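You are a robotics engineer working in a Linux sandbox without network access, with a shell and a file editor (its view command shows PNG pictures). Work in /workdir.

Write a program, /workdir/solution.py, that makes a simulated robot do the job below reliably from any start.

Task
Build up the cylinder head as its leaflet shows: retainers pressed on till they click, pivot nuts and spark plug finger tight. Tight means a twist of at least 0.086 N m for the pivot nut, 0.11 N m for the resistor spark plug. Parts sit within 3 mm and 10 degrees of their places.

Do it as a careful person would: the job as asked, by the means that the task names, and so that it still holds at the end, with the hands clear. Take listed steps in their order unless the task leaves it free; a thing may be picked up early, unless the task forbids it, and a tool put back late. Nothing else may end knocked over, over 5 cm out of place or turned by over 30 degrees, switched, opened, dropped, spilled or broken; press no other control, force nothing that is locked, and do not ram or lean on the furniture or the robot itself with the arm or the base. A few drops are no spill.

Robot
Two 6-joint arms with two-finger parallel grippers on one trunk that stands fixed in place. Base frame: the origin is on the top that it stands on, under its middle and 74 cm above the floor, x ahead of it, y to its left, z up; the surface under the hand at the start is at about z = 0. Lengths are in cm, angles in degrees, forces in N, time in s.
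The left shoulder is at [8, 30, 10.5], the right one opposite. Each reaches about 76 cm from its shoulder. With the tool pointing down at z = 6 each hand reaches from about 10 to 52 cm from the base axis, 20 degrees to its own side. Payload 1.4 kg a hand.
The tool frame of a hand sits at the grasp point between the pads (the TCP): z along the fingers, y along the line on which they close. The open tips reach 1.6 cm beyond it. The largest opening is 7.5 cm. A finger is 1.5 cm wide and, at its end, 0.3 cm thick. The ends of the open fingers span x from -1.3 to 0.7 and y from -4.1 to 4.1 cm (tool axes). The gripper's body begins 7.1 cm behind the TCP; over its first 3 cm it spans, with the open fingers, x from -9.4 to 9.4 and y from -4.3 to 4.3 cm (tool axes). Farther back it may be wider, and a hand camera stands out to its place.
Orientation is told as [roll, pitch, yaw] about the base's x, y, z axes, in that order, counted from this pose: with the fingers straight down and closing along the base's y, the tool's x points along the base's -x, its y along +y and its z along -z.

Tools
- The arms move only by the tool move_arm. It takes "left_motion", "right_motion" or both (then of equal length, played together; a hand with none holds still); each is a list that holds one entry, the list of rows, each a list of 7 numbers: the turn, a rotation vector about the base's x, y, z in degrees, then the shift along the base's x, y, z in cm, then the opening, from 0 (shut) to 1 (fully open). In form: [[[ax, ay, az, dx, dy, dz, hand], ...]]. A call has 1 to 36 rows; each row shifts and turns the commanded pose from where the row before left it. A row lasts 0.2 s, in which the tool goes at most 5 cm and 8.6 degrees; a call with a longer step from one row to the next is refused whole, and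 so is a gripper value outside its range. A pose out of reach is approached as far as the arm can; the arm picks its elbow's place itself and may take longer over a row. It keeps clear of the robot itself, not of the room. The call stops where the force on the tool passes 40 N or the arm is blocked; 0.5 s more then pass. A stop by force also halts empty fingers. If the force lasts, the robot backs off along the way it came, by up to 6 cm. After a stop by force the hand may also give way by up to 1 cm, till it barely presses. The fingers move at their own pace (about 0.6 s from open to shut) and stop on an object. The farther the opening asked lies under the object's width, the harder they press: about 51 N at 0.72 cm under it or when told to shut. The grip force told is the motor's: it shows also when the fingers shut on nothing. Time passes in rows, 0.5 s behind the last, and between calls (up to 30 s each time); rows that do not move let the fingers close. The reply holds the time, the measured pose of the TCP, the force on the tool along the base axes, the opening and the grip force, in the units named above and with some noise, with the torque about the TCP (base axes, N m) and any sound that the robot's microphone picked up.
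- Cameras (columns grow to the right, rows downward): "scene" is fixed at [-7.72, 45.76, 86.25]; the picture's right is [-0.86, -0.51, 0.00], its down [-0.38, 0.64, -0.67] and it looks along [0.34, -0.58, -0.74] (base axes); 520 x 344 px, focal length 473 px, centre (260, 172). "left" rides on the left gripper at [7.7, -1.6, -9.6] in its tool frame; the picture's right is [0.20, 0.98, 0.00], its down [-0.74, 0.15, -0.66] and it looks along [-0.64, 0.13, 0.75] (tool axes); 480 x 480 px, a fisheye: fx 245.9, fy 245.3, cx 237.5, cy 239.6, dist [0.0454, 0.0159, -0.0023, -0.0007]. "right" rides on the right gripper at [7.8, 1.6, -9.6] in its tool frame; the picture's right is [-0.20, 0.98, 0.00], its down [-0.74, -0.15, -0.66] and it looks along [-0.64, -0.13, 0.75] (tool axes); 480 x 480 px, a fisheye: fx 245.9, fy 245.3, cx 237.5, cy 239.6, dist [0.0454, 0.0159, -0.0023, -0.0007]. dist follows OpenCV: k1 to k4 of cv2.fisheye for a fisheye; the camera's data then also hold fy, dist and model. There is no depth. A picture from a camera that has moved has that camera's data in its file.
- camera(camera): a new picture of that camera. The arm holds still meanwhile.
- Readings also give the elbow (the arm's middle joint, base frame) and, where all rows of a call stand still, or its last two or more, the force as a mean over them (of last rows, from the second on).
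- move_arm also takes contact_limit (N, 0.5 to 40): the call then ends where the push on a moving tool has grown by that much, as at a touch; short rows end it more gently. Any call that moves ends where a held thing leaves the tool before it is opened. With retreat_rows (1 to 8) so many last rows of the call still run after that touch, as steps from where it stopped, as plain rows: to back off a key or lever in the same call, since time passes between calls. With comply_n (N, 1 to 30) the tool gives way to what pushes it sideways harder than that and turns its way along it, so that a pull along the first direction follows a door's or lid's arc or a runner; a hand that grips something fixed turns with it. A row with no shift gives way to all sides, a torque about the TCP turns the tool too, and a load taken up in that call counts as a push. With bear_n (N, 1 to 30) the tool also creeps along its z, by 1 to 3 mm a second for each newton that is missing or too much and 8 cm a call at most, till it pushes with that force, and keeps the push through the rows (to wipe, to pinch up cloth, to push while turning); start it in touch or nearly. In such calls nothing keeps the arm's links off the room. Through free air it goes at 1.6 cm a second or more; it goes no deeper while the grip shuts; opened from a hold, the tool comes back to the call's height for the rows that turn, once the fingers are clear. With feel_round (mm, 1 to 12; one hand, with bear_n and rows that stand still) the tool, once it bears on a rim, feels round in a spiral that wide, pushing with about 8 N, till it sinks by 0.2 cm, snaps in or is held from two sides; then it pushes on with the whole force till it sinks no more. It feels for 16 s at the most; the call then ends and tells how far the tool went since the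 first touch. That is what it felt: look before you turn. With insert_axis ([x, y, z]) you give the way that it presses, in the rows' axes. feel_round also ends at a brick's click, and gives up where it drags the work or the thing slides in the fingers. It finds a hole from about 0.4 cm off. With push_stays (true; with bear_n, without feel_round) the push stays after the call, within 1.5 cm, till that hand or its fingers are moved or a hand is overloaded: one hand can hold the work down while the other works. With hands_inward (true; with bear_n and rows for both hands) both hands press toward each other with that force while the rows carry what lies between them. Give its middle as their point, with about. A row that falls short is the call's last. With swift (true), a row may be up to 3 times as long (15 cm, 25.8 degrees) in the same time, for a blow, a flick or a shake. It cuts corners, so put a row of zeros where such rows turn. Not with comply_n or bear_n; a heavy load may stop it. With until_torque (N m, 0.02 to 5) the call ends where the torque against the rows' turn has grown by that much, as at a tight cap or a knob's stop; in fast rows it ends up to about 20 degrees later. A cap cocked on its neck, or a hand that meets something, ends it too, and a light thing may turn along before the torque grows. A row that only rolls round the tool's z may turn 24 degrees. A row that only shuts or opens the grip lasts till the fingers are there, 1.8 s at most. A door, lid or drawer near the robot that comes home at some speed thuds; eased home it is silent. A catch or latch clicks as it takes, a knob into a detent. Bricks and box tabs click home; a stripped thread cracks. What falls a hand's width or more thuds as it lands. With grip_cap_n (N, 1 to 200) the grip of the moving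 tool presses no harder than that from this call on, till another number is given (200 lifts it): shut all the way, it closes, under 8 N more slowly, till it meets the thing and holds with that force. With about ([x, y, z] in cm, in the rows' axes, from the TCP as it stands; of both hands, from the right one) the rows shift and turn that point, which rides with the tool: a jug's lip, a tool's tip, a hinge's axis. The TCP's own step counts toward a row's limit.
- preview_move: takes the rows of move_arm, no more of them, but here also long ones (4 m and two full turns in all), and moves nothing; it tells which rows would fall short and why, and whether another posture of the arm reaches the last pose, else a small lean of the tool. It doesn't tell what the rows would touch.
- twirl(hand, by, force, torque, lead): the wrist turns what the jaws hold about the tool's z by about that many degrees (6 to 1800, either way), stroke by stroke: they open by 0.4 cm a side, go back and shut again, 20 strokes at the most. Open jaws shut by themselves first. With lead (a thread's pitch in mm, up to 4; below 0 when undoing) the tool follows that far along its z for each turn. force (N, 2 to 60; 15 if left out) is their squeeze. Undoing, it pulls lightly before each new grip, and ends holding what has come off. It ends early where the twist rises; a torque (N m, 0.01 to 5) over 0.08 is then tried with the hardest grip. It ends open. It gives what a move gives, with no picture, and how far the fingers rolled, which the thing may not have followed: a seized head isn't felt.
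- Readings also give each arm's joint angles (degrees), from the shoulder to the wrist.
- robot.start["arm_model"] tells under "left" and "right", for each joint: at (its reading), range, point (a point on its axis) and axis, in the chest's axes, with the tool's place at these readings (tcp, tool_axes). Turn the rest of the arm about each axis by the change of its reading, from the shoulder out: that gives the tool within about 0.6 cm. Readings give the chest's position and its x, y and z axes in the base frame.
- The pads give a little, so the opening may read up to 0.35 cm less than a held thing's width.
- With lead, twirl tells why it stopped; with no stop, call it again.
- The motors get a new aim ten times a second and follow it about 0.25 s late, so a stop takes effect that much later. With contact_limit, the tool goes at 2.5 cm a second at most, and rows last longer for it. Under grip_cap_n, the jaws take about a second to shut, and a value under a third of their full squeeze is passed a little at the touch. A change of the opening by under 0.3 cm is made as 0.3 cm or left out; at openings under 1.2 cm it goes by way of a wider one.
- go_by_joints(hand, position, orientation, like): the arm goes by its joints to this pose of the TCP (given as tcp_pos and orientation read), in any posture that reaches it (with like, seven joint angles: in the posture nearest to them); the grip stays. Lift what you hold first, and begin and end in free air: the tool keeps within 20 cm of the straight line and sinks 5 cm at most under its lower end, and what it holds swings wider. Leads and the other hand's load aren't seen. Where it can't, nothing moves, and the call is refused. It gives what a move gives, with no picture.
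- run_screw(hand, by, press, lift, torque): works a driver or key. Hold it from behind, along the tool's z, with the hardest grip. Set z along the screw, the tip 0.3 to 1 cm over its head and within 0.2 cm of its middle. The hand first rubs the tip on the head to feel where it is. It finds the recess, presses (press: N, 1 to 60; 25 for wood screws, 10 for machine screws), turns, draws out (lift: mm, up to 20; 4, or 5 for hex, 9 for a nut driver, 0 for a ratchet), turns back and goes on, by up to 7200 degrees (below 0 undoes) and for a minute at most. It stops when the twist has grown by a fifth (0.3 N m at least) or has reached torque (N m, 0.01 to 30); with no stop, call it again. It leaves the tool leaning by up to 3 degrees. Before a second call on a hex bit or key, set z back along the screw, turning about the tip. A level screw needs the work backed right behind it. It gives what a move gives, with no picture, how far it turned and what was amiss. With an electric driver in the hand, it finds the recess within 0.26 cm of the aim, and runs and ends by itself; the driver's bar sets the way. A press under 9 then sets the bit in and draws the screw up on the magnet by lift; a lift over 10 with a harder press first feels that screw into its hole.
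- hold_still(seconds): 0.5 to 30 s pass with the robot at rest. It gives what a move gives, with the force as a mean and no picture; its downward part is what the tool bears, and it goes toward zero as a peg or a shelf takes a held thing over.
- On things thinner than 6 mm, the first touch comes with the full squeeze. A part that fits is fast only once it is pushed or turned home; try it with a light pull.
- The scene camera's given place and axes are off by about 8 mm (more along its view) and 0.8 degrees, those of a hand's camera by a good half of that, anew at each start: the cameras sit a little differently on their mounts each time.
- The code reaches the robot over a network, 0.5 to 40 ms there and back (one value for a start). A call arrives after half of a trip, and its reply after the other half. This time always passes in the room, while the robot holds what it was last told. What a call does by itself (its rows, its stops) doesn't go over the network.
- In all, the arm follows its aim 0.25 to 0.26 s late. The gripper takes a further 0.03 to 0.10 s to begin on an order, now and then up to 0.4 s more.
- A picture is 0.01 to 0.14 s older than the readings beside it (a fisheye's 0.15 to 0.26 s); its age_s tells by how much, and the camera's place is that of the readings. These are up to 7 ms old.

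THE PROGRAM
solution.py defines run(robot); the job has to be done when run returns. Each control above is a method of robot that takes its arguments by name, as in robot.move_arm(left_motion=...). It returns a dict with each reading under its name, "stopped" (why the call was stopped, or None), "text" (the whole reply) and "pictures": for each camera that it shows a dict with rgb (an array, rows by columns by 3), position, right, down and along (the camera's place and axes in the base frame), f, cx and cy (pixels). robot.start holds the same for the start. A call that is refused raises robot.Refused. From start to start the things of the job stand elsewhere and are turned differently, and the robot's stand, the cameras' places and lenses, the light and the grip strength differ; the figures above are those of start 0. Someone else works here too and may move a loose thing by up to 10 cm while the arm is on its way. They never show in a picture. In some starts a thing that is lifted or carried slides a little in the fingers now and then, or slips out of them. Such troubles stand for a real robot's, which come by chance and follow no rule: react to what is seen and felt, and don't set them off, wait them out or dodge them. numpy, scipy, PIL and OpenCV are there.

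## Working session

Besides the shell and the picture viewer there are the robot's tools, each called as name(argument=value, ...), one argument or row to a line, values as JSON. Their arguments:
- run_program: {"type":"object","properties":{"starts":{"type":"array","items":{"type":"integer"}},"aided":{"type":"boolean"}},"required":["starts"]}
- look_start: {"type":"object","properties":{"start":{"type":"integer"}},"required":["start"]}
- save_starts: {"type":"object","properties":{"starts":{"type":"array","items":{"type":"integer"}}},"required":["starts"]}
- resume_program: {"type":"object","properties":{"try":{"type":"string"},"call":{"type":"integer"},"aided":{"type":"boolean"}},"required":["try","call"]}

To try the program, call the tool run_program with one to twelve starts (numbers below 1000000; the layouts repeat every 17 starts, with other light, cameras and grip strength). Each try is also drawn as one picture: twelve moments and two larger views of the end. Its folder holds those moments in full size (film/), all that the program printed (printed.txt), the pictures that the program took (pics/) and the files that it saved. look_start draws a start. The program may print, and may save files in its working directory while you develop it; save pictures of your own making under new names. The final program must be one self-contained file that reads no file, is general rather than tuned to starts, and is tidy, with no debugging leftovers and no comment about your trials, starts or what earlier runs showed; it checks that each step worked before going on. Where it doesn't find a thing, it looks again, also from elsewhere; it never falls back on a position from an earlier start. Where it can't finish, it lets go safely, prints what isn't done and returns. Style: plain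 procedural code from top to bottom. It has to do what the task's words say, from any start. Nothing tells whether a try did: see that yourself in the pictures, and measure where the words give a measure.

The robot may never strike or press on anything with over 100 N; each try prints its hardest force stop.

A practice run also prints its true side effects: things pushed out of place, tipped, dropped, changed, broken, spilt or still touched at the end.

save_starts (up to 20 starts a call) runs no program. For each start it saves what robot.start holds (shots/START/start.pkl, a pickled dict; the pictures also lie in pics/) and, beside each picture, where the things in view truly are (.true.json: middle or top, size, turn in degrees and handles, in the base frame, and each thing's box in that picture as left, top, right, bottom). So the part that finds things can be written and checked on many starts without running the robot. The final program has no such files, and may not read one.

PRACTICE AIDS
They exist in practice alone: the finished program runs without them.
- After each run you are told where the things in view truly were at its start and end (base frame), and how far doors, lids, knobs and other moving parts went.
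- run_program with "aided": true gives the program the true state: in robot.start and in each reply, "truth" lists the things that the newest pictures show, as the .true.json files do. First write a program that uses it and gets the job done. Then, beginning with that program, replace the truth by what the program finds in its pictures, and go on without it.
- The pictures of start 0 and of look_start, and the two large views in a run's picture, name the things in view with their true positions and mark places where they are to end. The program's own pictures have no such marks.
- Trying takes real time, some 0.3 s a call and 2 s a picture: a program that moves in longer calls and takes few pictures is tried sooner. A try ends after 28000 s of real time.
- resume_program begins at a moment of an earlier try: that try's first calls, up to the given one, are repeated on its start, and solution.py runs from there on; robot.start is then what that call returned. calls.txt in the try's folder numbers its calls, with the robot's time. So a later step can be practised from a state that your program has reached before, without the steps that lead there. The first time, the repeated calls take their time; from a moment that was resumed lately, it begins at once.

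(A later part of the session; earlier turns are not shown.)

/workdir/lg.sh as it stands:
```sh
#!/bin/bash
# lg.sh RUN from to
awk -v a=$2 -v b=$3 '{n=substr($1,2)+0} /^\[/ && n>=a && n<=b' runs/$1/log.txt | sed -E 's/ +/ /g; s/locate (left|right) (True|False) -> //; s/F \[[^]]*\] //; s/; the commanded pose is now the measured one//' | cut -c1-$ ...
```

```bash
cd /workdir && ./lg.sh 045_start111 725 980 190 | head -75
```

```text
[725] pick right retainer {} -> True w 1.95 T[40.6, 9.1, 0.5] y-179.0 t0 z[0.0, 0.9] 
[728] RESULT retainer 0 calls 20 True T[40.6, 9.1, 0.5] y-179.0 t0 z[0.0, 0.9]
[748] survey (retainer) [ 32.84 -21.92 8.67] -> None 
[759] inspect retainer -> None tilt 0 [32.93 19.68 0.45] T[34.2, 19.8, 0.5] y100.0 t0 z[0.0, 0.9] 
[761] inspect retainer -> None tilt 90 [ 37.19 -21.06 1.09] T[40.6, 9.1, 0.5] y-179.0 t0 z[0.0, 0.9] 
[761] choose_move retainer (-2.50,-2.10) -> (inf,None,None,None) 
[764] survey (retainer) [ 37.19 -21.06 1.09] -> None 
[775] inspect retainer -> None tilt 90 [ 37.1 -21.41 1.09] T[40.6, 9.1, 0.5] y-179.0 t0 z[0.0, 0.9] 
[775] choose_move retainer (-2.50,-2.10) -> (9.43,right,{},None) at [ 37.1 -21.41 1.09] lean 40 skew 0.0 w 2.2 
[778] see_on_table right retainer 25 -> True 0.68 [ 37.29 -21.32 1.09] 
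[780] see_on_table right retainer 8 -> True 0.71 [ 37.19 -21.23 1.09] 
[782] ! move_arm pick/reach_for/feel_table ['stopped in row 12 (right hand): the force on the tool passed its limit at 42 N (the readings are from after the stop)']
[782] feel_table right retainer -> False 1.81 
[783] pick right retainer {} -> False w 3.41 T[40.6, 9.1, 0.5] y-179.0 t0 z[0.0, 0.9] 
[783] choose_move retainer (-2.50,-2.10) -> (11.83,right,{},None) at [ 37.19 -21.23 1.09] lean 40 skew 0.0 w 2.2 
[787] see_on_table right retainer 25 -> True 0.72 [ 37.17 -21.14 1.09] 
[789] see_on_table right retainer 8 -> True 0.69 [ 37.14 -21.27 1.09] 
[792] ! move_arm pick/reach_for/feel_table ['stopped in row 12 (right hand): the force on the tool passed its limit at 43 N (the readings are from after the stop)']
[792] feel_table right retainer -> False 1.82 
[793] pick right retainer {} -> False w 3.41 T[40.6, 9.1, 0.5] y-179.0 t0 z[0.0, 0.9] 
[793] choose_move retainer (-2.50,-2.10) -> (14.37,right,{},None) at [ 37.14 -21.27 1.09] lean 40 skew 0.0 w 2.2 
[797] see_on_table right retainer 25 -> True 0.73 [ 37.16 -21.09 1.09] 
[798] pick right retainer {} -> False w 3.41 T[40.6, 9.1, 0.5] y-179.0 t0 z[0.0, 0.9] 
[798] choose_move retainer (-2.50,-2.10) -> (21.57,right,{},None) at [ 37.16 -21.09 1.09] lean 40 skew 0.0 w 2.2 
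[801] see_on_table right retainer 25 -> True 0.68 [ 37.23 -21.26 1.09] 
[803] see_on_table right retainer 8 -> True 0.70 [ 37.09 -21.07 1.09] 
[805] ! move_arm pick/reach_for/feel_table ['stopped in row 12 (right hand): the force on the tool passed its limit at 43 N (the readings are from after the stop)']
[805] feel_table right retainer -> False 1.78 
[806] pick right retainer {} -> False w 3.41 T[40.6, 9.1, 0.5] y-179.0 t0 z[0.0, 0.9] 
[806] choose_move retainer (-2.50,-2.10) -> (21.24,right,{},None) at [ 37.09 -21.07 1.09] lean 40 skew 0.0 w 2.2 
[810] see_on_table right retainer 25 -> True 0.73 [ 37.16 -21.09 1.09] 
[812] see_on_table right retainer 8 -> True 0.69 [ 37.16 -21.33 1.09] 
[813] feel_table right retainer -> False 2.31 
[814] pick right retainer {} -> False w 3.41 T[40.6, 9.1, 0.5] y-179.0 t0 z[0.0, 0.9] 
[814] choose_move retainer (-2.50,-2.10) -> (inf,None,None,None) 
[814] choose_clearing retainer -> (right,{}) 
[817] see_on_table right retainer 25 -> True 0.73 [ 37.32 -21.09 1.09] 
[818] pick right retainer {} -> False w 3.41 T[40.6, 9.1, 0.5] y-179.0 t0 z[0.0, 0.9] 
[818] empty_hand right -> None 
[818] make_room retainer -> True 
[818] choose_move retainer (-2.50,-2.10) -> (26.02,right,{},None) at [ 37.32 -21.09 1.09] lean 40 skew 0.0 w 2.2 
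[821] see_on_table right retainer 25 -> True 0.73 [ 37.17 -21.25 1.09] 
[823] see_on_table right retainer 8 -> True 0.63 [ 37.02 -21.29 1.09] 
[824] pick right retainer {} -> False w 3.41 T[40.6, 9.1, 0.5] y-179.0 t0 z[0.0, 0.9] 
[824] choose_move retainer (-2.50,-2.10) -> (inf,None,None,None) 
[824] choose_clearing retainer -> (right,{}) 
[827] see_on_table right retainer 25 -> True 0.66 [ 37.24 -21.12 1.09] 
[829] see_on_table right retainer 8 -> True 0.64 [ 36.9 -21.36 1.09] 
[831] ! move_arm make_room/pick/reach_for/feel_table ['stopped in row 11 (right hand): the force on the tool passed its limit at 43 N (the readings are from after the stop)']
[831] feel_table right retainer -> False 1.57 
[832] pick right retainer {} -> False w 3.41 T[40.6, 9.1, 0.5] y-179.0 t0 z[0.0, 0.9] 
[832] empty_hand right -> None 
[832] make_room retainer -> True 
[832] choose_move retainer (-2.50,-2.10) -> (31.18,right,{},None) at [ 36.9 -21.36 1.09] lean 40 skew 0.0 w 2.2 
[836] see_on_table right retainer 25 -> True 0.68 [ 37.12 -21.36 1.09] 
[838] see_on_table right retainer 8 -> True 0.68 [ 37.04 -21.17 1.09] 
[839] ! move_arm pick/reach_for/feel_table ['stopped in row 13 (right hand): the force on the tool passed its limit at 42 N (the readings are from after the stop)']
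[839] feel_table right retainer -> False 2.17 
[840] pick right retainer {} -> False w 3.41 T[40.6, 9.1, 0.5] y-179.0 t0 z[0.0, 0.9] 
[840] choose_move retainer (-2.50,-2.10) -> (34.81,right,{},None) at [ 37.04 -21.17 1.09] lean 40 skew 0.0 w 2.2 
[844] see_on_table right retainer 25 -> True 0.66 [ 37.09 -21.17 1.09] 
[846] see_on_table right retainer 8 -> True 0.63 [ 37.22 -21.06 1.09] 
[847] pick right retainer {} -> False w 3.41 T[40.6, 9.1, 0.5] y-179.0 t0 z[0.0, 0.9] 
[847] choose_move retainer (-2.50,-2.10) -> (34.61,right,{},None) at [ 37.22 -21.06 1.09] lean 40 skew 0.0 w 2.2 
[850] see_on_table right retainer 25 -> True 0.69 [ 37.19 -21.1 1.09] 
[852] see_on_table right retainer 8 -> True 0.65 [ 37.23 -21.24 1.09] 
[853] ! move_arm pick/reach_for/feel_table ['stopped in row 13 (right hand): the force on the tool passed its limit at 44 N (the readings are from after the stop)']
[853] feel_table right retainer -> False 1.92 
[854] pick right retainer {} -> False w 3.41 T[40.6, 9.1, 0.5] y-179.0 t0 z[0.0, 0.9] 
[854] choose_move retainer (-2.50,-2.10) -> (38.91,right,{},None) at [ 37.23 -21.24 1.09] lean 40 skew 0.0 w 2.2 
[858] see_on_table right retainer 25 -> True 0.75 [ 37.16 -21.11 1.09] 
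[860] see_on_table right retainer 8 -> True 0.66 [ 37.02 -21.32 1.09] 
[862] feel_table right retainer -> False 1.65 
[863] pick right retainer {} -> False w 3.41 T[40.6, 9.1, 0.5] y-179.0 t0 z[0.0, 0.9] 
[863] choose_move retainer (-2.50,-2.10) -> (37.82,right,{},None) at [ 37.02 -21.32 1.09] lean 30 skew 0.0 w 2.2 
```

```bash
cd /workdir && cat src/d_move.py; ./lg.sh 045_start106 736 742 260; ./lg.sh 045_start114 902 908 260
```

```text
# ---------------------------------------------------------------- moving

FRICTION = np.array([0.35, 0.55, 0.6, 0.45, 0.45, 0.38])
STIFFNESS = np.array([1.4, 1.4, 1.4, 0.17, 0.17, 0.17])  # N m a degree
FULL_OPENING = 7.5
CAMERA_BOX = shape([(carry(at(7.8, 0, -9.65) @ ry(-41), block(-1.9, 1.9, -3.5, 3.5, -3.4, 0.3)), UNSEEN, UNSEEN),
                    (block(0, 7, -2.5, 2.5, -13, -9.5), UNSEEN, UNSEEN)])


def set_command(hand, pose):
    """Tells the robot a commanded pose outright. Rows only tell steps, whose sum drifts."""
    orientation = Rotation.from_matrix((pose @ ry(180))[:3, :3]).as_euler("xyz", degrees=True)
    ARM[hand].update(command=pose, adrift=False)
    try:
        JOB["reply"] = JOB["robot"].go_by_joints(hand=hand, position=pose[:3, 3].tolist(), orientation=orientation.tolist(),
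                                                 like=JOB["reply"][hand + "_joint angles"])
    except JOB["robot"].Refused:
        pass


def take_command(hand):
    """Makes the commanded pose a known one: where the tool is."""
    set_command(hand, read_pose(hand, joints_now(hand)))


def send(hand, commands, grips, **options):
    """Plays commanded poses as rows. False if the call was stopped."""
    arm, rows = ARM[hand], []
    for before, after, grip in zip([arm["command"], *commands], commands, grips):
        rows.append([*to_step(after @ inv(before))[3:], *(after - before)[:3, 3], grip])
    for first in range(0, len(rows), 36):
        part = np.array(rows[first:first + 36], float)
        try:
            reply = JOB["reply"] = JOB["robot"].move_arm(**{hand + "_motion": [part.tolist()]}, **options)
        except JOB["robot"].Refused:
            return False
        arm.update(command=commands[first + len(part) - 1], grip=part[-1, 6])
        JOB["clicks"] += any(sound in reply["text"].partition("heard:")[2] for sound in ("snap", "click"))
        if "now the measured" in reply["text"]:
            arm.update(command=read_pose(hand, joints_now(hand)), adrift=True)
            return False
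        if reply["stopped"] or "out of reach" in reply["text"]:
            take_command(hand)
            return False
    return True


def commands_for(hand, path):
    """Commanded poses that lead the joints along a path in spite of their friction."""
    arm, commands = ARM[hand], []
    before = joints_now(hand)
    lag = ((read_joints(hand, arm["command"]) - before) / FRICTION).clip(-1, 1)
    last = arm["command"]
    for joints in path:
        lag = (lag + (joints - before) / 0.2).clip(-1, 1)
        command, before = read_pose(hand, within_limits(hand, joints + FRICTION * lag)), joints
        step = to_step(inv(last) @ command)
        commands += list(between(last, command, int(max(norm(step[:3]) / 4.8, norm(step[3:]) / 8.4)) + 1))
        last = command
    return commands


def follow(hand, path, grip=None, **options):
    commands = commands_for(hand, [joints for joints in path if np.isfinite(joints).all()])
    return send(hand, commands + commands[-1:], [ARM[hand]["grip"] if grip is None else grip] * (len(commands) + 1), **options)


def slide(hand, pose, step=1.0, **options):
    """Takes the tool to a pose along a straight line."""
    way = to_step(inv(tool_now(hand)) @ pose)
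    path = joints_for(hand, between(tool_now(hand), pose, int(max(norm(way[:3]) / step, norm(way[3:]) / 6)) + 1))
    reached = np.cumprod(leeway(hand, path) > -3) > 0
    return reached.any() and follow(hand, path[reached], **options) and reached.all()


def lower(hand, depth):
    """Takes the commanded pose straight down, so that the tool keeps the line on which it has settled."""
    command = true_pose(hand, read_joints(hand, ARM[hand]["command"]))
    path = joints_for(hand, at(z=-np.r_[np.linspace(0, depth, int(abs(depth) / 0.35) + 2)[1:], depth]) @ command)
    path = within_limits(hand, path[np.cumprod(leeway(hand, path) > -3) > 0])
    return send(hand, read_pose(hand, path), [ARM[hand]["grip"]] * len(path))


def rise(hand, height):
    """Lifts the tool straight up, and takes the other arm away if that is in its way."""
    goal = at(z=height) @ tool_now(hand)
    for _ in range(3):
        slide(hand, goal)
        if (goal - tool_now(hand))[2, 3] < 0.8:
            return
        park(other_than(hand))


def set_grip(hand, width, rows=1, **options):
    send(hand, [ARM[hand]["command"]] * (rows + 1), [np.clip(width / FULL_OPENING, 0, 1)] * (rows + 1), **options)


def sweep(hand, start, end):
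    """The joints along the straight way between two postures, a third of a fast row apart."""
    poses = read_pose(hand, np.linspace(start, end, 9))
    steps = np.array([to_step(step) for step in inv(poses[:-1]) @ poses[1:]])
    count = 8 * max(norm(steps[:, :3], axis=1).max() / 1.2, norm(steps[:, 3:], axis=1).max() / 2.5)
    return np.linspace(start, end, int(count) + 2)[1:]


def arm_balls(hand, joints):
    """Centres of balls of 4 cm radius that cover an arm's links down to the wrist, and the motor that stands out there."""
    arm = ARM[hand]
    slopes = np.radians(np.cumsum(joints[..., 1:4], axis=-1))
    links = np.stack([np.sin(slopes), np.cos(slopes)], axis=-1) * arm["links"][:, None]
    shares = np.array([np.clip(t - np.arange(3), 0, 1) for t in np.r_[np.arange(0, 2.01, 0.125), 2.5, 3]])
    flat = arm["shoulder"] + shares @ links
    motor = flat[..., -1:, :] + unit(links[..., 2:, :]) @ [[-1.2, 7], [-7, -1.2]]
    flat = np.concatenate([flat, motor], axis=-2)
    return carry(at(*arm["base"]) @ rz(joints[..., 0]), np.insert(flat, 1, 0, axis=-1))


def arm_dots(hand):
    """Points all round an arm, as far from it as the robot keeps its other arm."""
    dots = [ball + ring(5, z, corners=8) for ball in arm_balls(hand, joints_now(hand)) for z in (-3, 3)]
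    dots += [carry(tool_now(hand), form["dots"]) for form in (hand_shape(round(width_now(hand), 1)), CAMERA_BOX)]
    dots = thinned(np.concatenate(dots), 2)
    return thinned(np.concatenate([dots + shift for shift in (*ring(3.5, 0, corners=6), (0, 0, -3.5), (0, 0, 0), (0, 0, 3.5))]), 1.5)


def room_for(hand, skip=(), drops=(0,)):
    """Points on all that this hand has to keep clear of, with the other arm lowered by each of the drops."""
    dots = [carry(place_of(thing), thing["shape"]["dots"]) for thing in things_but([ARM[hand]["held"], *skip])]
    return cKDTree(np.concatenate(dots + [arm_dots(other_than(hand)) - [0, 0, drop] for drop in drops]))


def forms_in_hand(hand, width):
    """The shapes that ride with the tool, with their poses in it."""
    thing = ARM[hand]["held"]
    return [(hand_shape(round(width, 1)), np.eye(4)), (CAMERA_BOX, np.eye(4))] + ([(thing["shape"], thing["in_hand"])] if thing else [])


def gap_at(hand, joints, room, width, loaded=True):
    """The gap between the room and the arm, with its load or without, up to 3 cm."""
    tool, gap = true_pose(hand, joints), min(3, room.query(arm_balls(hand, joints)[7:])[0].min() - 4.5)
    for form, offset in forms_in_hand(hand, width)[:2 + loaded]:
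        near = room.data[room.query_ball_point(carry(tool @ offset, [form["middle"]])[0], form["radius"] + 3)]
        near = carry(inv(tool @ offset), near)
        near = near[((near > form["corners"].min(axis=0) - 3) & (near < form["corners"].max(axis=0) + 3)).all(axis=1)]
        gap = distances_to(form, near).min(initial=gap)
    return gap


def height_at(hand, joints, width):
    """How high the lowest point of the hand and its load is."""
    corners = np.concatenate([carry(offset, form["corners"]) for form, offset in forms_in_hand(hand, width)])
    return carry(true_pose(hand, joints), corners)[..., 2].min(axis=-1)


def find_route(hand, end, room, width, caution):
    """The postures by which the arm gets from where it is to another one through free air, or None.

    Near its ends a route may be as narrow as they are, but has to widen by caution for each cm to the side.
    """
    start = joints_now(hand)
    ends = np.array([start, end])
    end_gaps = np.array([[gap_at(hand, joints, room, width) for joints in ends], height_at(hand, ends, width) - JOB["floor"]])

    def free(path):
        away = true_pose(hand, path)[:, None, :3, 3] - true_pose(hand, ends)[:, :3, 3]
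        widening = 0.12 * (norm(away, axis=2) - 6).clip(0) + caution * (norm(away[..., :2], axis=2) - 1.5).clip(0)
        gaps, heights = np.minimum(1.5, (end_gaps[:, None] - 0.2 + widening).min(axis=2))
        return (leeway(hand, path).min() > min(leeway(hand, start), 0) - 1 and (height_at(hand, path, width) > heights + JOB["floor"]).all()
                and all(gap_at(hand, path[k], room, width) > gaps[k] for k in np.argsort(np.arange(len(path)) % 5)))

    if free(sweep(hand, start, end)):
        return [start, end]
    vias = start + (end - start) * JOB["random"].uniform(-0.1, 1.1, (200, 1))
    vias += JOB["random"].normal([0, -12, -8, -8, 0, 0], [14, 14, 14, 14, 8, 10], vias.shape)
    lifted = [joints_for(hand, at(z=height) @ tool @ ry(-lean)) for tool in true_pose(hand, ends)
              for height, lean in ((3, 0), (6, 0), (10, 0), (7, 10), (12, 15))]
    onward, back = [], []
    for via in sorted((via for via in (*lifted, *vias) if leeway(hand, via) > 2), key=lambda via: norm(via - start) + norm(end - via)):
        if not free(via[None]):
            continue
        reached, leads = bool(free(sweep(hand, start, via))), bool(free(sweep(hand, via, end)))
        if reached and leads:
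            return [start, via, end]
        for pair in [(via, other) for other in back[:4]] * reached + [(other, via) for other in onward[:4]] * leads:
            if free(sweep(hand, *pair)):
                return [start, *pair, end]
        onward, back = onward + [via] * reached, back + [via] * leads
    return None


def travel(hand, pose, width=None):
    """Takes the tool to a pose through free air, slowly where it is narrow. False if there is no way."""
    if ARM[hand]["adrift"]:
        take_command(hand)
    end, room, opening, path = joints_for(hand, pose), room_for(hand), max(width_now(hand), width or 0), []
    route = leeway(hand, end) > 0.5 and (find_route(hand, end, room, opening, 0.35) or find_route(hand, end, room, opening, 0))
    if not route:
        return False
    for first, last in zip(route, route[1:]):
        path += [joints for k, joints in enumerate(sweep(hand, first, last)[:-1]) if k % 3 == 2 or gap_at(hand, joints, room, opening) < 2.5]
        path += [last]
    if not follow(hand, path, None if width is None else width / FULL_OPENING):
        return False
    arrived = (norm(to_step(inv(tool_now(hand)) @ pose).reshape(2, 3), axis=1) < (2.5, 7)).all()
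    set_command(hand, ARM[hand]["command"] if arrived else read_pose(hand, joints_now(hand)))
    return arrived


def park(hand):
    """Takes an arm out of the way, to its own side."""
    for bearing in (50, 70, 25):
        pose = at(*ARM[hand]["base"]) @ rz(bearing if hand == "left" else -bearing) @ at(24, 0, 24) @ downward(0, 25)
        if norm((pose - tool_now(hand))[:3, 3]) < 5 or travel(hand, pose):
            return


def settle(hand, pose, point=(0, 0, 0), tolerance=0.08, tries=5):
    """Brings a point that rides with the tool to where it is at this pose, and gives by how much it still misses.

    The joints stick, so each try backs off first.
    """
    aim = goal = joints_for(hand, pose)
    rising = 3 * np.nan_to_num(joints_for(hand, at(z=0.5) @ pose) - goal)[1:4]
    back = np.r_[1, rising * min(1, 5 / (abs(rising).max() + 1e-9)), 1.6, 1.6]
    for attempt in range(tries + 1):
        miss = norm((carry(pose, [point]) - carry(tool_now(hand), [point])) * [1, 1, 0.4])
        if miss < tolerance or attempt == tries or leeway(hand, goal) < -1:
            break
        if not follow(hand, [aim + back * share for share in (0.5, 1, 1, 0.75, 0.5, 0.25, 0)]):
            return np.inf
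        aim = goal + (aim - goal + (goal - joints_now(hand)) * (0.8 if attempt == 0 else 0.5)).clip(-2, 2)
    return miss
[740] pick right rocker {} -> True w 1.83 T[26.2, 9.9, 3.8] y-67.0 t1 z[2.9, 4.7] 
[741] ! move_arm travel ['heard: thud', 'stopped in row 6 (right hand): the held thing left the tool']
[741] travel right [36.52 -6.09 17.21] -> False NO WAY 
[741] RESULT rocker 0 no seat
[742] empty_hand right -> None 
[742] empty_hand left -> None 
[742] empty_hand right -> None 
[902] see_on_table right rocker 5 -> True 0.78 [ 22.14 -29.1 0.93] 
[906] pick right rocker {} -> True w 1.82 T[21.3, -29.1, 4.4] y-134.0 t0 z[3.5, 5.2] 
[907] ! move_arm travel ['heard: thud', 'stopped in row 10 (right hand): the held thing left the tool']
[907] travel right [ 37.67 -16.12 17.3 ] -> False NO WAY 
[907] RESULT rocker 1 no seat
[908] empty_hand right -> None 
[908] empty_hand left -> None 
[908] empty_hand right -> None 
```

```bash
cd /workdir && cat src/a_base.py; cat build.sh; cat dv.py | head -120
```

```text
"""Builds up the cylinder head as its leaflet shows.

Lengths are in cm and angles in degrees. A pose is a 4 x 4 matrix.
"""
from functools import lru_cache
from itertools import product

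import cv2
import numpy as np
from numpy.linalg import inv, norm
from scipy.spatial import ConvexHull, cKDTree
from scipy.spatial.transform import Rotation

HANDS = ("left", "right")
JOB = {}
ARM = {}
THINGS = []


# ---------------------------------------------------------------- poses

def at(x=0.0, y=0.0, z=0.0):
    pose = np.tile(np.eye(4), np.broadcast(x, y, z).shape + (1, 1))
    pose[..., 0, 3], pose[..., 1, 3], pose[..., 2, 3] = x, y, z
    return pose


def about(axis, angle):
    i, j = (axis + 1) % 3, (axis + 2) % 3
    cos, sin = np.cos(np.radians(angle)), np.sin(np.radians(angle))
    pose = np.tile(np.eye(4), np.shape(angle) + (1, 1))
    pose[..., i, i], pose[..., i, j], pose[..., j, i], pose[..., j, j] = cos, -sin, sin, cos
    return pose


def rx(angle):
    return about(0, angle)


def ry(angle):
    return about(1, angle)


def rz(angle):
    return about(2, angle)


def from_step(step):
    """The pose of a shift and a rotation vector."""
    pose = at(*step[:3])
    pose[:3, :3] = cv2.Rodrigues(np.radians(step[3:]))[0]
    return pose


def to_step(pose):
    return np.r_[pose[:3, 3], np.degrees(cv2.Rodrigues(pose[:3, :3].copy())[0][:, 0])]


def from_axes(position, axes):
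    u, _, v = np.linalg.svd(np.array(axes, float).T)
    pose = at(*position)
    pose[:3, :3] = u @ v
    return pose


def carry(pose, points):
    return np.asarray(points) @ pose[..., :3, :3].swapaxes(-1, -2) + pose[..., None, :3, 3]


def unit(vectors):
    return vectors / (norm(vectors, axis=-1, keepdims=True) + 1e-12)


def thinned(points, gap):
    return points[np.unique((points / gap).round(), axis=0, return_index=True)[1]]


def between(start, end, count):
    """Poses along the straight way from start (left out) to end."""
    step = to_step(inv(start) @ end)
    return np.array([start @ from_step(step * k / count) for k in range(1, count + 1)])


def downward(yaw, lean=0.0):
    """Fingers down and leaning away from the camera's side by lean, the whole turned by yaw."""
    return rz(yaw) @ ry(180 - np.asarray(lean))


# ---------------------------------------------------------------- the arms' geometry

def learn_arm(hand, start):
    """Reduces the arm's model to a base, three links in a plane and a wrist."""
    model, used = start["arm_model"][hand], [0, 1, 3, 4, 5, 6]
    chest = np.array(start["chest position"])
    points, axes = np.array(model["point"])[used] + chest, unit(np.array(model["axis"])[used])
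    tool = from_axes(model["tcp"] + chest, model["tool_axes"])
    wrist = points[4] + axes[4] * np.linalg.lstsq(np.c_[axes[4], -axes[5]], points[5] - points[4], rcond=None)[0][0]
    outward = unit(np.array([axes[1, 1], -axes[1, 0]]))
    plane = np.array([[(p[:2] - points[0, :2]) @ outward, p[2]] for p in (*points[1:4], wrist)])
    arm = ARM[hand] = dict(base=points[0, :2], shoulder=plane[0], links=norm(np.diff(plane, axis=0), axis=1),
                           tip=at(*carry(inv(tool), [wrist])[0] * -1), grip=1.0, held=None, shunned=[])
    sign = np.sign([axes[0, 2], 1, 1, 1, axes[4] @ np.r_[outward, 0], axes[5] @ tool[:3, 2]])
    limits = read_joints(hand, tool)[:, None] + sign[:, None] * (np.array(model["range"]) - np.c_[model["at"]])[used]
    arm["limits"] = np.sort(limits, axis=1)


def read_pose(hand, joints):
    """The tool's pose as the robot reckons it from its joints."""
    arm, joints = ARM[hand], np.asarray(joints)
    slopes = np.cumsum(joints[..., 1:4], axis=-1)
    out = arm["shoulder"][0] + np.sin(np.radians(slopes)) @ arm["links"]
    up = arm["shoulder"][1] + np.cos(np.radians(slopes)) @ arm["links"]
    return (at(*arm["base"]) @ rz(joints[..., 0]) @ at(out, 0, up) @ ry(slopes[..., 2])
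            @ rx(-joints[..., 4]) @ rz(joints[..., 5]) @ arm["tip"])


def read_joints(hand, pose):
    """The inverse of read_pose; not a number where the pose is too far."""
    arm = ARM[hand]
    wrist = at(*-arm["base"]) @ pose @ inv(arm["tip"])
    yaw = np.arctan2(wrist[..., 1, 3], wrist[..., 0, 3])
    wrist = rz(-np.degrees(yaw)) @ wrist
    slope = np.arctan2(wrist[..., 0, 2], wrist[..., 2, 2]) % (2 * np.pi)
    level = ry(-np.degrees(slope)) @ wrist
    upper, fore, last = arm["links"]
    out = wrist[..., 0, 3] - last * np.sin(slope) - arm["shoulder"][0]
    up = wrist[..., 2, 3] - last * np.cos(slope) - arm["shoulder"][1]
    cos = (out ** 2 + up ** 2 - upper ** 2 - fore ** 2) / (2 * upper * fore)
    elbow = np.arccos(np.where(abs(cos) < 1, cos, np.nan))
    shoulder = np.arctan2(out, up) - np.arctan2(fore * np.sin(elbow), upper + fore * np.cos(elbow))
    return np.degrees(np.stack([yaw, shoulder, elbow, slope - shoulder - elbow, np.arcsin(wrist[..., 1, 2].clip(-1, 1)),
                                np.arctan2(-level[..., 0, 1], level[..., 0, 0])], axis=-1))


def errors_of(hand, state):
    """An arm's joint offsets, base error and tool error in the calibration's state."""
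    own = state[18 * HANDS.index(hand):]
    base = at(*ARM[hand]["base"])
    return own[:6], base @ from_step(own[6:12]) @ inv(base), from_step(own[12:18])


def true_pose(hand, joints, state=None):
    offsets, base, tool = errors_of(hand, JOB["state"] if state is None else state)
    return base @ read_pose(hand, joints + offsets) @ tool


def joints_for(hand, pose):
    offsets, base, tool = errors_of(hand, JOB["state"])
    return read_joints(hand, inv(base) @ pose @ inv(tool)) - offsets


def leeway(hand, joints):
    """How far the joints are from the nearest of their limits, and the wrist from passing over the base's axis."""
    arm = ARM[hand]
    out = arm["shoulder"][0] + np.sin(np.radians(np.cumsum(joints[..., 1:4], axis=-1))) @ arm["links"]
    room = np.minimum(joints - arm["limits"][:, 0], arm["limits"][:, 1] - joints).min(axis=-1)
    return np.nan_to_num(np.minimum(room, 4 * (out - 2.5)), nan=-99)


def within_limits(hand, joints):
    return np.clip(joints, ARM[hand]["limits"][:, 0] + 0.2, ARM[hand]["limits"][:, 1] - 0.2)


def other_than(hand):
    return HANDS[hand == "left"]


def joints_now(hand):
    roll, pitch, yaw = JOB["reply"][hand + "_orientation"]
    return read_joints(hand, at(*JOB["reply"][hand + "_tcp_pos"]) @ rz(yaw) @ ry(pitch) @ rx(roll) @ ry(180))


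def tool_now(hand):
    return true_pose(hand, joints_now(hand))


def width_now(hand):
    return JOB["reply"][hand + "_grip_width"]


def head_pose(state=None):
    x, y, yaw = (JOB["state"] if state is None else state)[36:]
    return at(x, y) @ rz(yaw)


def calibrate(misfit, weight):
    """Takes one more measurement into the estimate of both arms' errors and the head's place."""
    before, state = JOB["state"], JOB["state"].copy()
    for _ in range(3):
        now = misfit(state)
        slope = np.array([misfit(state + 1e-3 * e) - now for e in np.eye(len(state))]).T * 1e3
        known = JOB["known"] + slope.T @ weight @ slope
        state = state - np.linalg.solve(known, slope.T @ weight @ now + JOB["known"] @ (state - before))
    JOB.update(state=state, known=known)
#!/bin/bash
cd /workdir && cat src/[a-z]_*.py > core.py
"""development harness: traces core.run"""
import sys,pickle,time,copy,os,json,traceback
sys.path.insert(0,'/workdir')
import numpy as np, core
from core import *
np.set_printoptions(precision=2,suppress=True,linewidth=200)
NAMES={'push rod guide':'guide','valve spring':'spring','push rod':'rod','rocker arm':'rocker','spring retainer':'retainer','pivot nut':'nut','resistor spark plug':'plug','cylinder head leaflet':'leaflet'}
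LOG=dict(views=[],calls=0,truth=None,stack=[],replies=[],infit=0)
def say(*a): print(f"[{LOG['calls']}]"+' '*len(LOG['stack']),*a)
class Spy:
    def __init__(s,robot,start=None): s.robot=robot; s.start=start or robot.start; s.Refused=robot.Refused; LOG['truth']=robot.start.get('truth')
    def __getattr__(s,n):
        def f(**k):
            try: r=getattr(s.robot,n)(**k)
            except s.Refused as e: say('REFUSED',n,e); raise
            LOG['calls']+=1
            if r.get('truth'): LOG['truth']=r['truth']
            LOG['replies'].append((LOG['calls'],n,'/'.join(LOG['stack']),{a:b for a,b in r.items() if a not in('pictures','truth','arm_model')},{h:ARM[h].get('command') for h in ARM}))
            if n!='camera':
                odd=[l for l in r['text'].split('\n') if l and not l.startswith(('left_','right_','chest','time_s','left joints','right joints','stops so','hardest press'))]
                if odd: say('!',n,'/'.join(LOG['stack']),odd)
            return r
        return f
_view_of=core.view_of
def view_of2(hand,picture):
    v=_view_of(hand,picture)
    if 'view_from' not in LOG['stack']:
        v.update(tag='/'.join(LOG['stack'][-2:]),call=LOG['calls'],truth=LOG['truth'],state=JOB['state'].copy(),mount=ARM[hand].get('mount'),fits=[],
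             things=[{k:x for k,x in t.items() if k!='shape'} for t in THINGS],heads={h:ARM[h].get('head') for h in ARM},held={h:next((i for i,t in enumerate(THINGS) if t is ARM[h]['held']),None) for h in ARM},
             reply={a:b for a,b in JOB['reply'].items() if a.startswith(HANDS)}); LOG['views'].append(v)
        for old in LOG['views'][:-8]:
            if 'rgb' in old and 'keep' in LOG: old.pop('rgb'); old.pop('image')
    return v
core.view_of=view_of2
def kind_of(form): return next((k for k,s in SHAPES.items() if s is form),'coil' if len(form['firsts'])>60 else 'hand')
def wrap_fit(name):
    f=getattr(core,name)
    def g(view,form,*a,**k):
        LOG['infit']+=1
        try: r=f(view,form,*a,**k)
        finally: LOG['infit']-=1
        if not LOG['infit'] and 'fits' in view:
            if 'see_in_hand' not in LOG['stack']: view['fits'].append((kind_of(form),r[0],r[1])); LOG['score_'+('head' if form is SHAPES['head'] else 'part')]=r[1]
        return r
    setattr(core,name,g)
wrap_fit('fit'); wrap_fit('search')
def short(x):
    if isinstance(x,dict): return x.get('kind') or x.get('hand') or '{}'
    if isinstance(x,np.ndarray): return str(x[:3,3]) if x.shape==(4,4) else str(x) if x.size<7 else f'<{x.shape}>'
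    if isinstance(x,(float,np.floating)): return f'{x:.2f}'
    if isinstance(x,(tuple,list)): return '('+','.join(map(short,x))+')' if len(x)<6 else f'<{len(x)}>'
    return str(x)
def trace(name,after=None,enter=False):
    if not hasattr(core,name): return
    f=getattr(core,name)
    def g(*a,**k):
        if enter: say(name,*map(short,a),'...')
        LOG['stack'].append(name); t=time.process_time()
        try: r=f(*a,**k)
        finally: LOG['stack'].pop()
        t=time.process_time()-t
        x=after(r,*a) if after else ''
        if x is not None: say(name,*([] if enter else map(short,a)),'->',short(r),x,f'({t:.0f}s)' if t>2 else '')
        return r
    setattr(core,name,g)
quiet=lambda *a:None
def status(h):
    r=JOB['reply']; return f"F {r[h+'_force']} w {r[h+'_grip_width']}"
def tr(kind,near=None):
    T=[t for t in LOG['truth'] or [] if NAMES.get(t['name'])==kind]
    if near is not None and T: T=[min(T,key=lambda t:norm(np.array(t['centre'])-near))]
    return ' '.join(f"T{t['centre']} y{t['yaw']} t{t['tilt']} z{t['foot_top_z']}" for t in T)
def trt(thing): return tr(thing['kind'],middle_of(thing))
def listing(*a): return '\n'+'\n'.join(f"      {t['kind']} {middle_of(t)} {t.get('merit',0):.2f} {trt(t)}" for t in loose_things())
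def descr_move(r,thing,place):
    if r[1] is None: return ''
    g=r[2]; z=(thing['pose']@g['reaching'])[:3,2]
    return f"at {middle_of(thing)} lean {np.degrees(np.arccos(-z[2])):.0f} skew {g['skew']} w {g['width']}"
def loc(r,h,*a):
    t=ARM[h]['held']; return f"tilt {r[:2,2]*57.3} s {LOG.get('score_head',0):.2f} {LOG.get('score_part',0):.2f} ih {to_step(at(z=-1)@t['in_hand']@inv(at(z=-1)@t['taken']))[[0,1,2,4]]} {status(h)} {trt(t)}"
for n in ('view_from','align','settle','wiggle','reach_for','next_view','let_go','park','calibrate_arm','look_out','scan'): trace(n,quiet)
def in_hand(r,view,others=()):
    a=ARM[view['hand']]; pose=inv(a['mount'])@a['held']['in_hand']; LOG['score_part']=r
    for v,link,_ in [(view,np.eye(4),0),*others]: v['fits'].append((a['held']['kind'],link@pose,r))
trace('see_in_hand',in_hand)
trace('travel',lambda r,*a:None if r else 'NO WAY')
trace('see_head',lambda r,*a:None if r else f"score {LOG['score_head']:.2f}")
trace('see_on_table',lambda r,v,t,*a:f"{max(f[2] for f in v['fits'][-12:] if f[0]!='stand'):.2f} {middle_of(t)}"+('' if r else ' '+trt(t)))
trace('find_head',lambda r:f"{JOB['state'][36:]} {[t['pose'][:2,3] for t in things_of('leaflet')]} {tr('leaflet')}")
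trace('find_stand',lambda r,*a:f"{[t['pose'][:2,3] for t in things_of('rod')]} {tr('rod')}")
trace('see_seated',lambda r,h,t,*a:trt(t)); trace('rise',lambda *a:None)
trace('survey',listing); trace('choose_move',descr_move); trace('locate',loc)
trace('pick',lambda r,h,t,*a:(t.update(taken=t.get('gripped')) or '')+status(h)+' '+trt(t)); trace('feel_table',lambda r,h,*a:f"{carry(tool_now(h),hand_shape(round(width_now(h),1))['corners'])[:,2].min():.2f}")
for n in ('set_down','empty_hand','make_room','watch','press','choose_turn','tighten','insert','pass_gates','seated','choose_clearing','screw'): trace(n)
def ckpt(name):
    J={k:v for k,v in JOB.items() if k not in('robot','reply')}
    pickle.dump((J,ARM,THINGS,LOG['calls'],{k:v for k,v in JOB['robot'].start.items()}),open(f'ck{name}.pkl','wb'))
STEPS=[(kind,place) for kind,part in PARTS.items() for place in part['places']]
_fit_part=core.fit_part
def fit_part2(kind,place,*a):
    n=STEPS.index((kind,place)); ckpt(n); LOG.setdefault('keep',LOG['calls']); print(f"=== step {n} {kind} {place} call {LOG['calls']} t {JOB['reply']['time_s']} cpu {time.process_time():.0f}")
    if n>=LOG.get('stop',99): raise StopIteration
    return _fit_part(kind,place,*a)
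core.fit_part=fit_part2
def save():
    pickle.dump(dict(pics=[{k:x for k,x in v.items() if k not in('image','rgb')} for v in LOG['views']],arm={h:{k:x for k,x in ARM[h].items() if k!='held'} for h in ARM},state=JOB.get('state'),replies=LOG['replies']),open('data.pkl','wb'))
def guarded(f):
    out=sys.stdout; sys.stdout=open('log.txt','w',buffering=1)
    try: f()
    except StopIteration: pass
    except Exception: print(traceback.format_exc())
    finally: save(); print('END calls',LOG['calls'],'pics',len(LOG['views']),'t',JOB['reply']['time_s'],'cpu',round(time.process_time())); sys.stdout=out; print(*[l for l in open('log.txt') if l.startswith(('Not done','END','FAILED'))],sep='')
def run(robot): guarded(lambda:core.run(Spy(robot)))
def restore(robot,run,n):
    J,A,T,c,start=pickle.load(open(f'/workdir/runs/{run}/ck{n}.pkl','rb')); JOB.update(J,robot=Spy(robot,start),reply=robot.start); ARM.update(A); THINGS[:]=T; LOG['calls']=c
    for t in THINGS: t['shape']=SHAPES[t['kind']]
    for h in ARM: ARM[h].setdefault('shunned',[]); ARM[h].setdefault('adrift',False)
def resume(robot,run,n,stop=99):
    restore(robot,run,n); LOG['stop']=stop
    def go():
```

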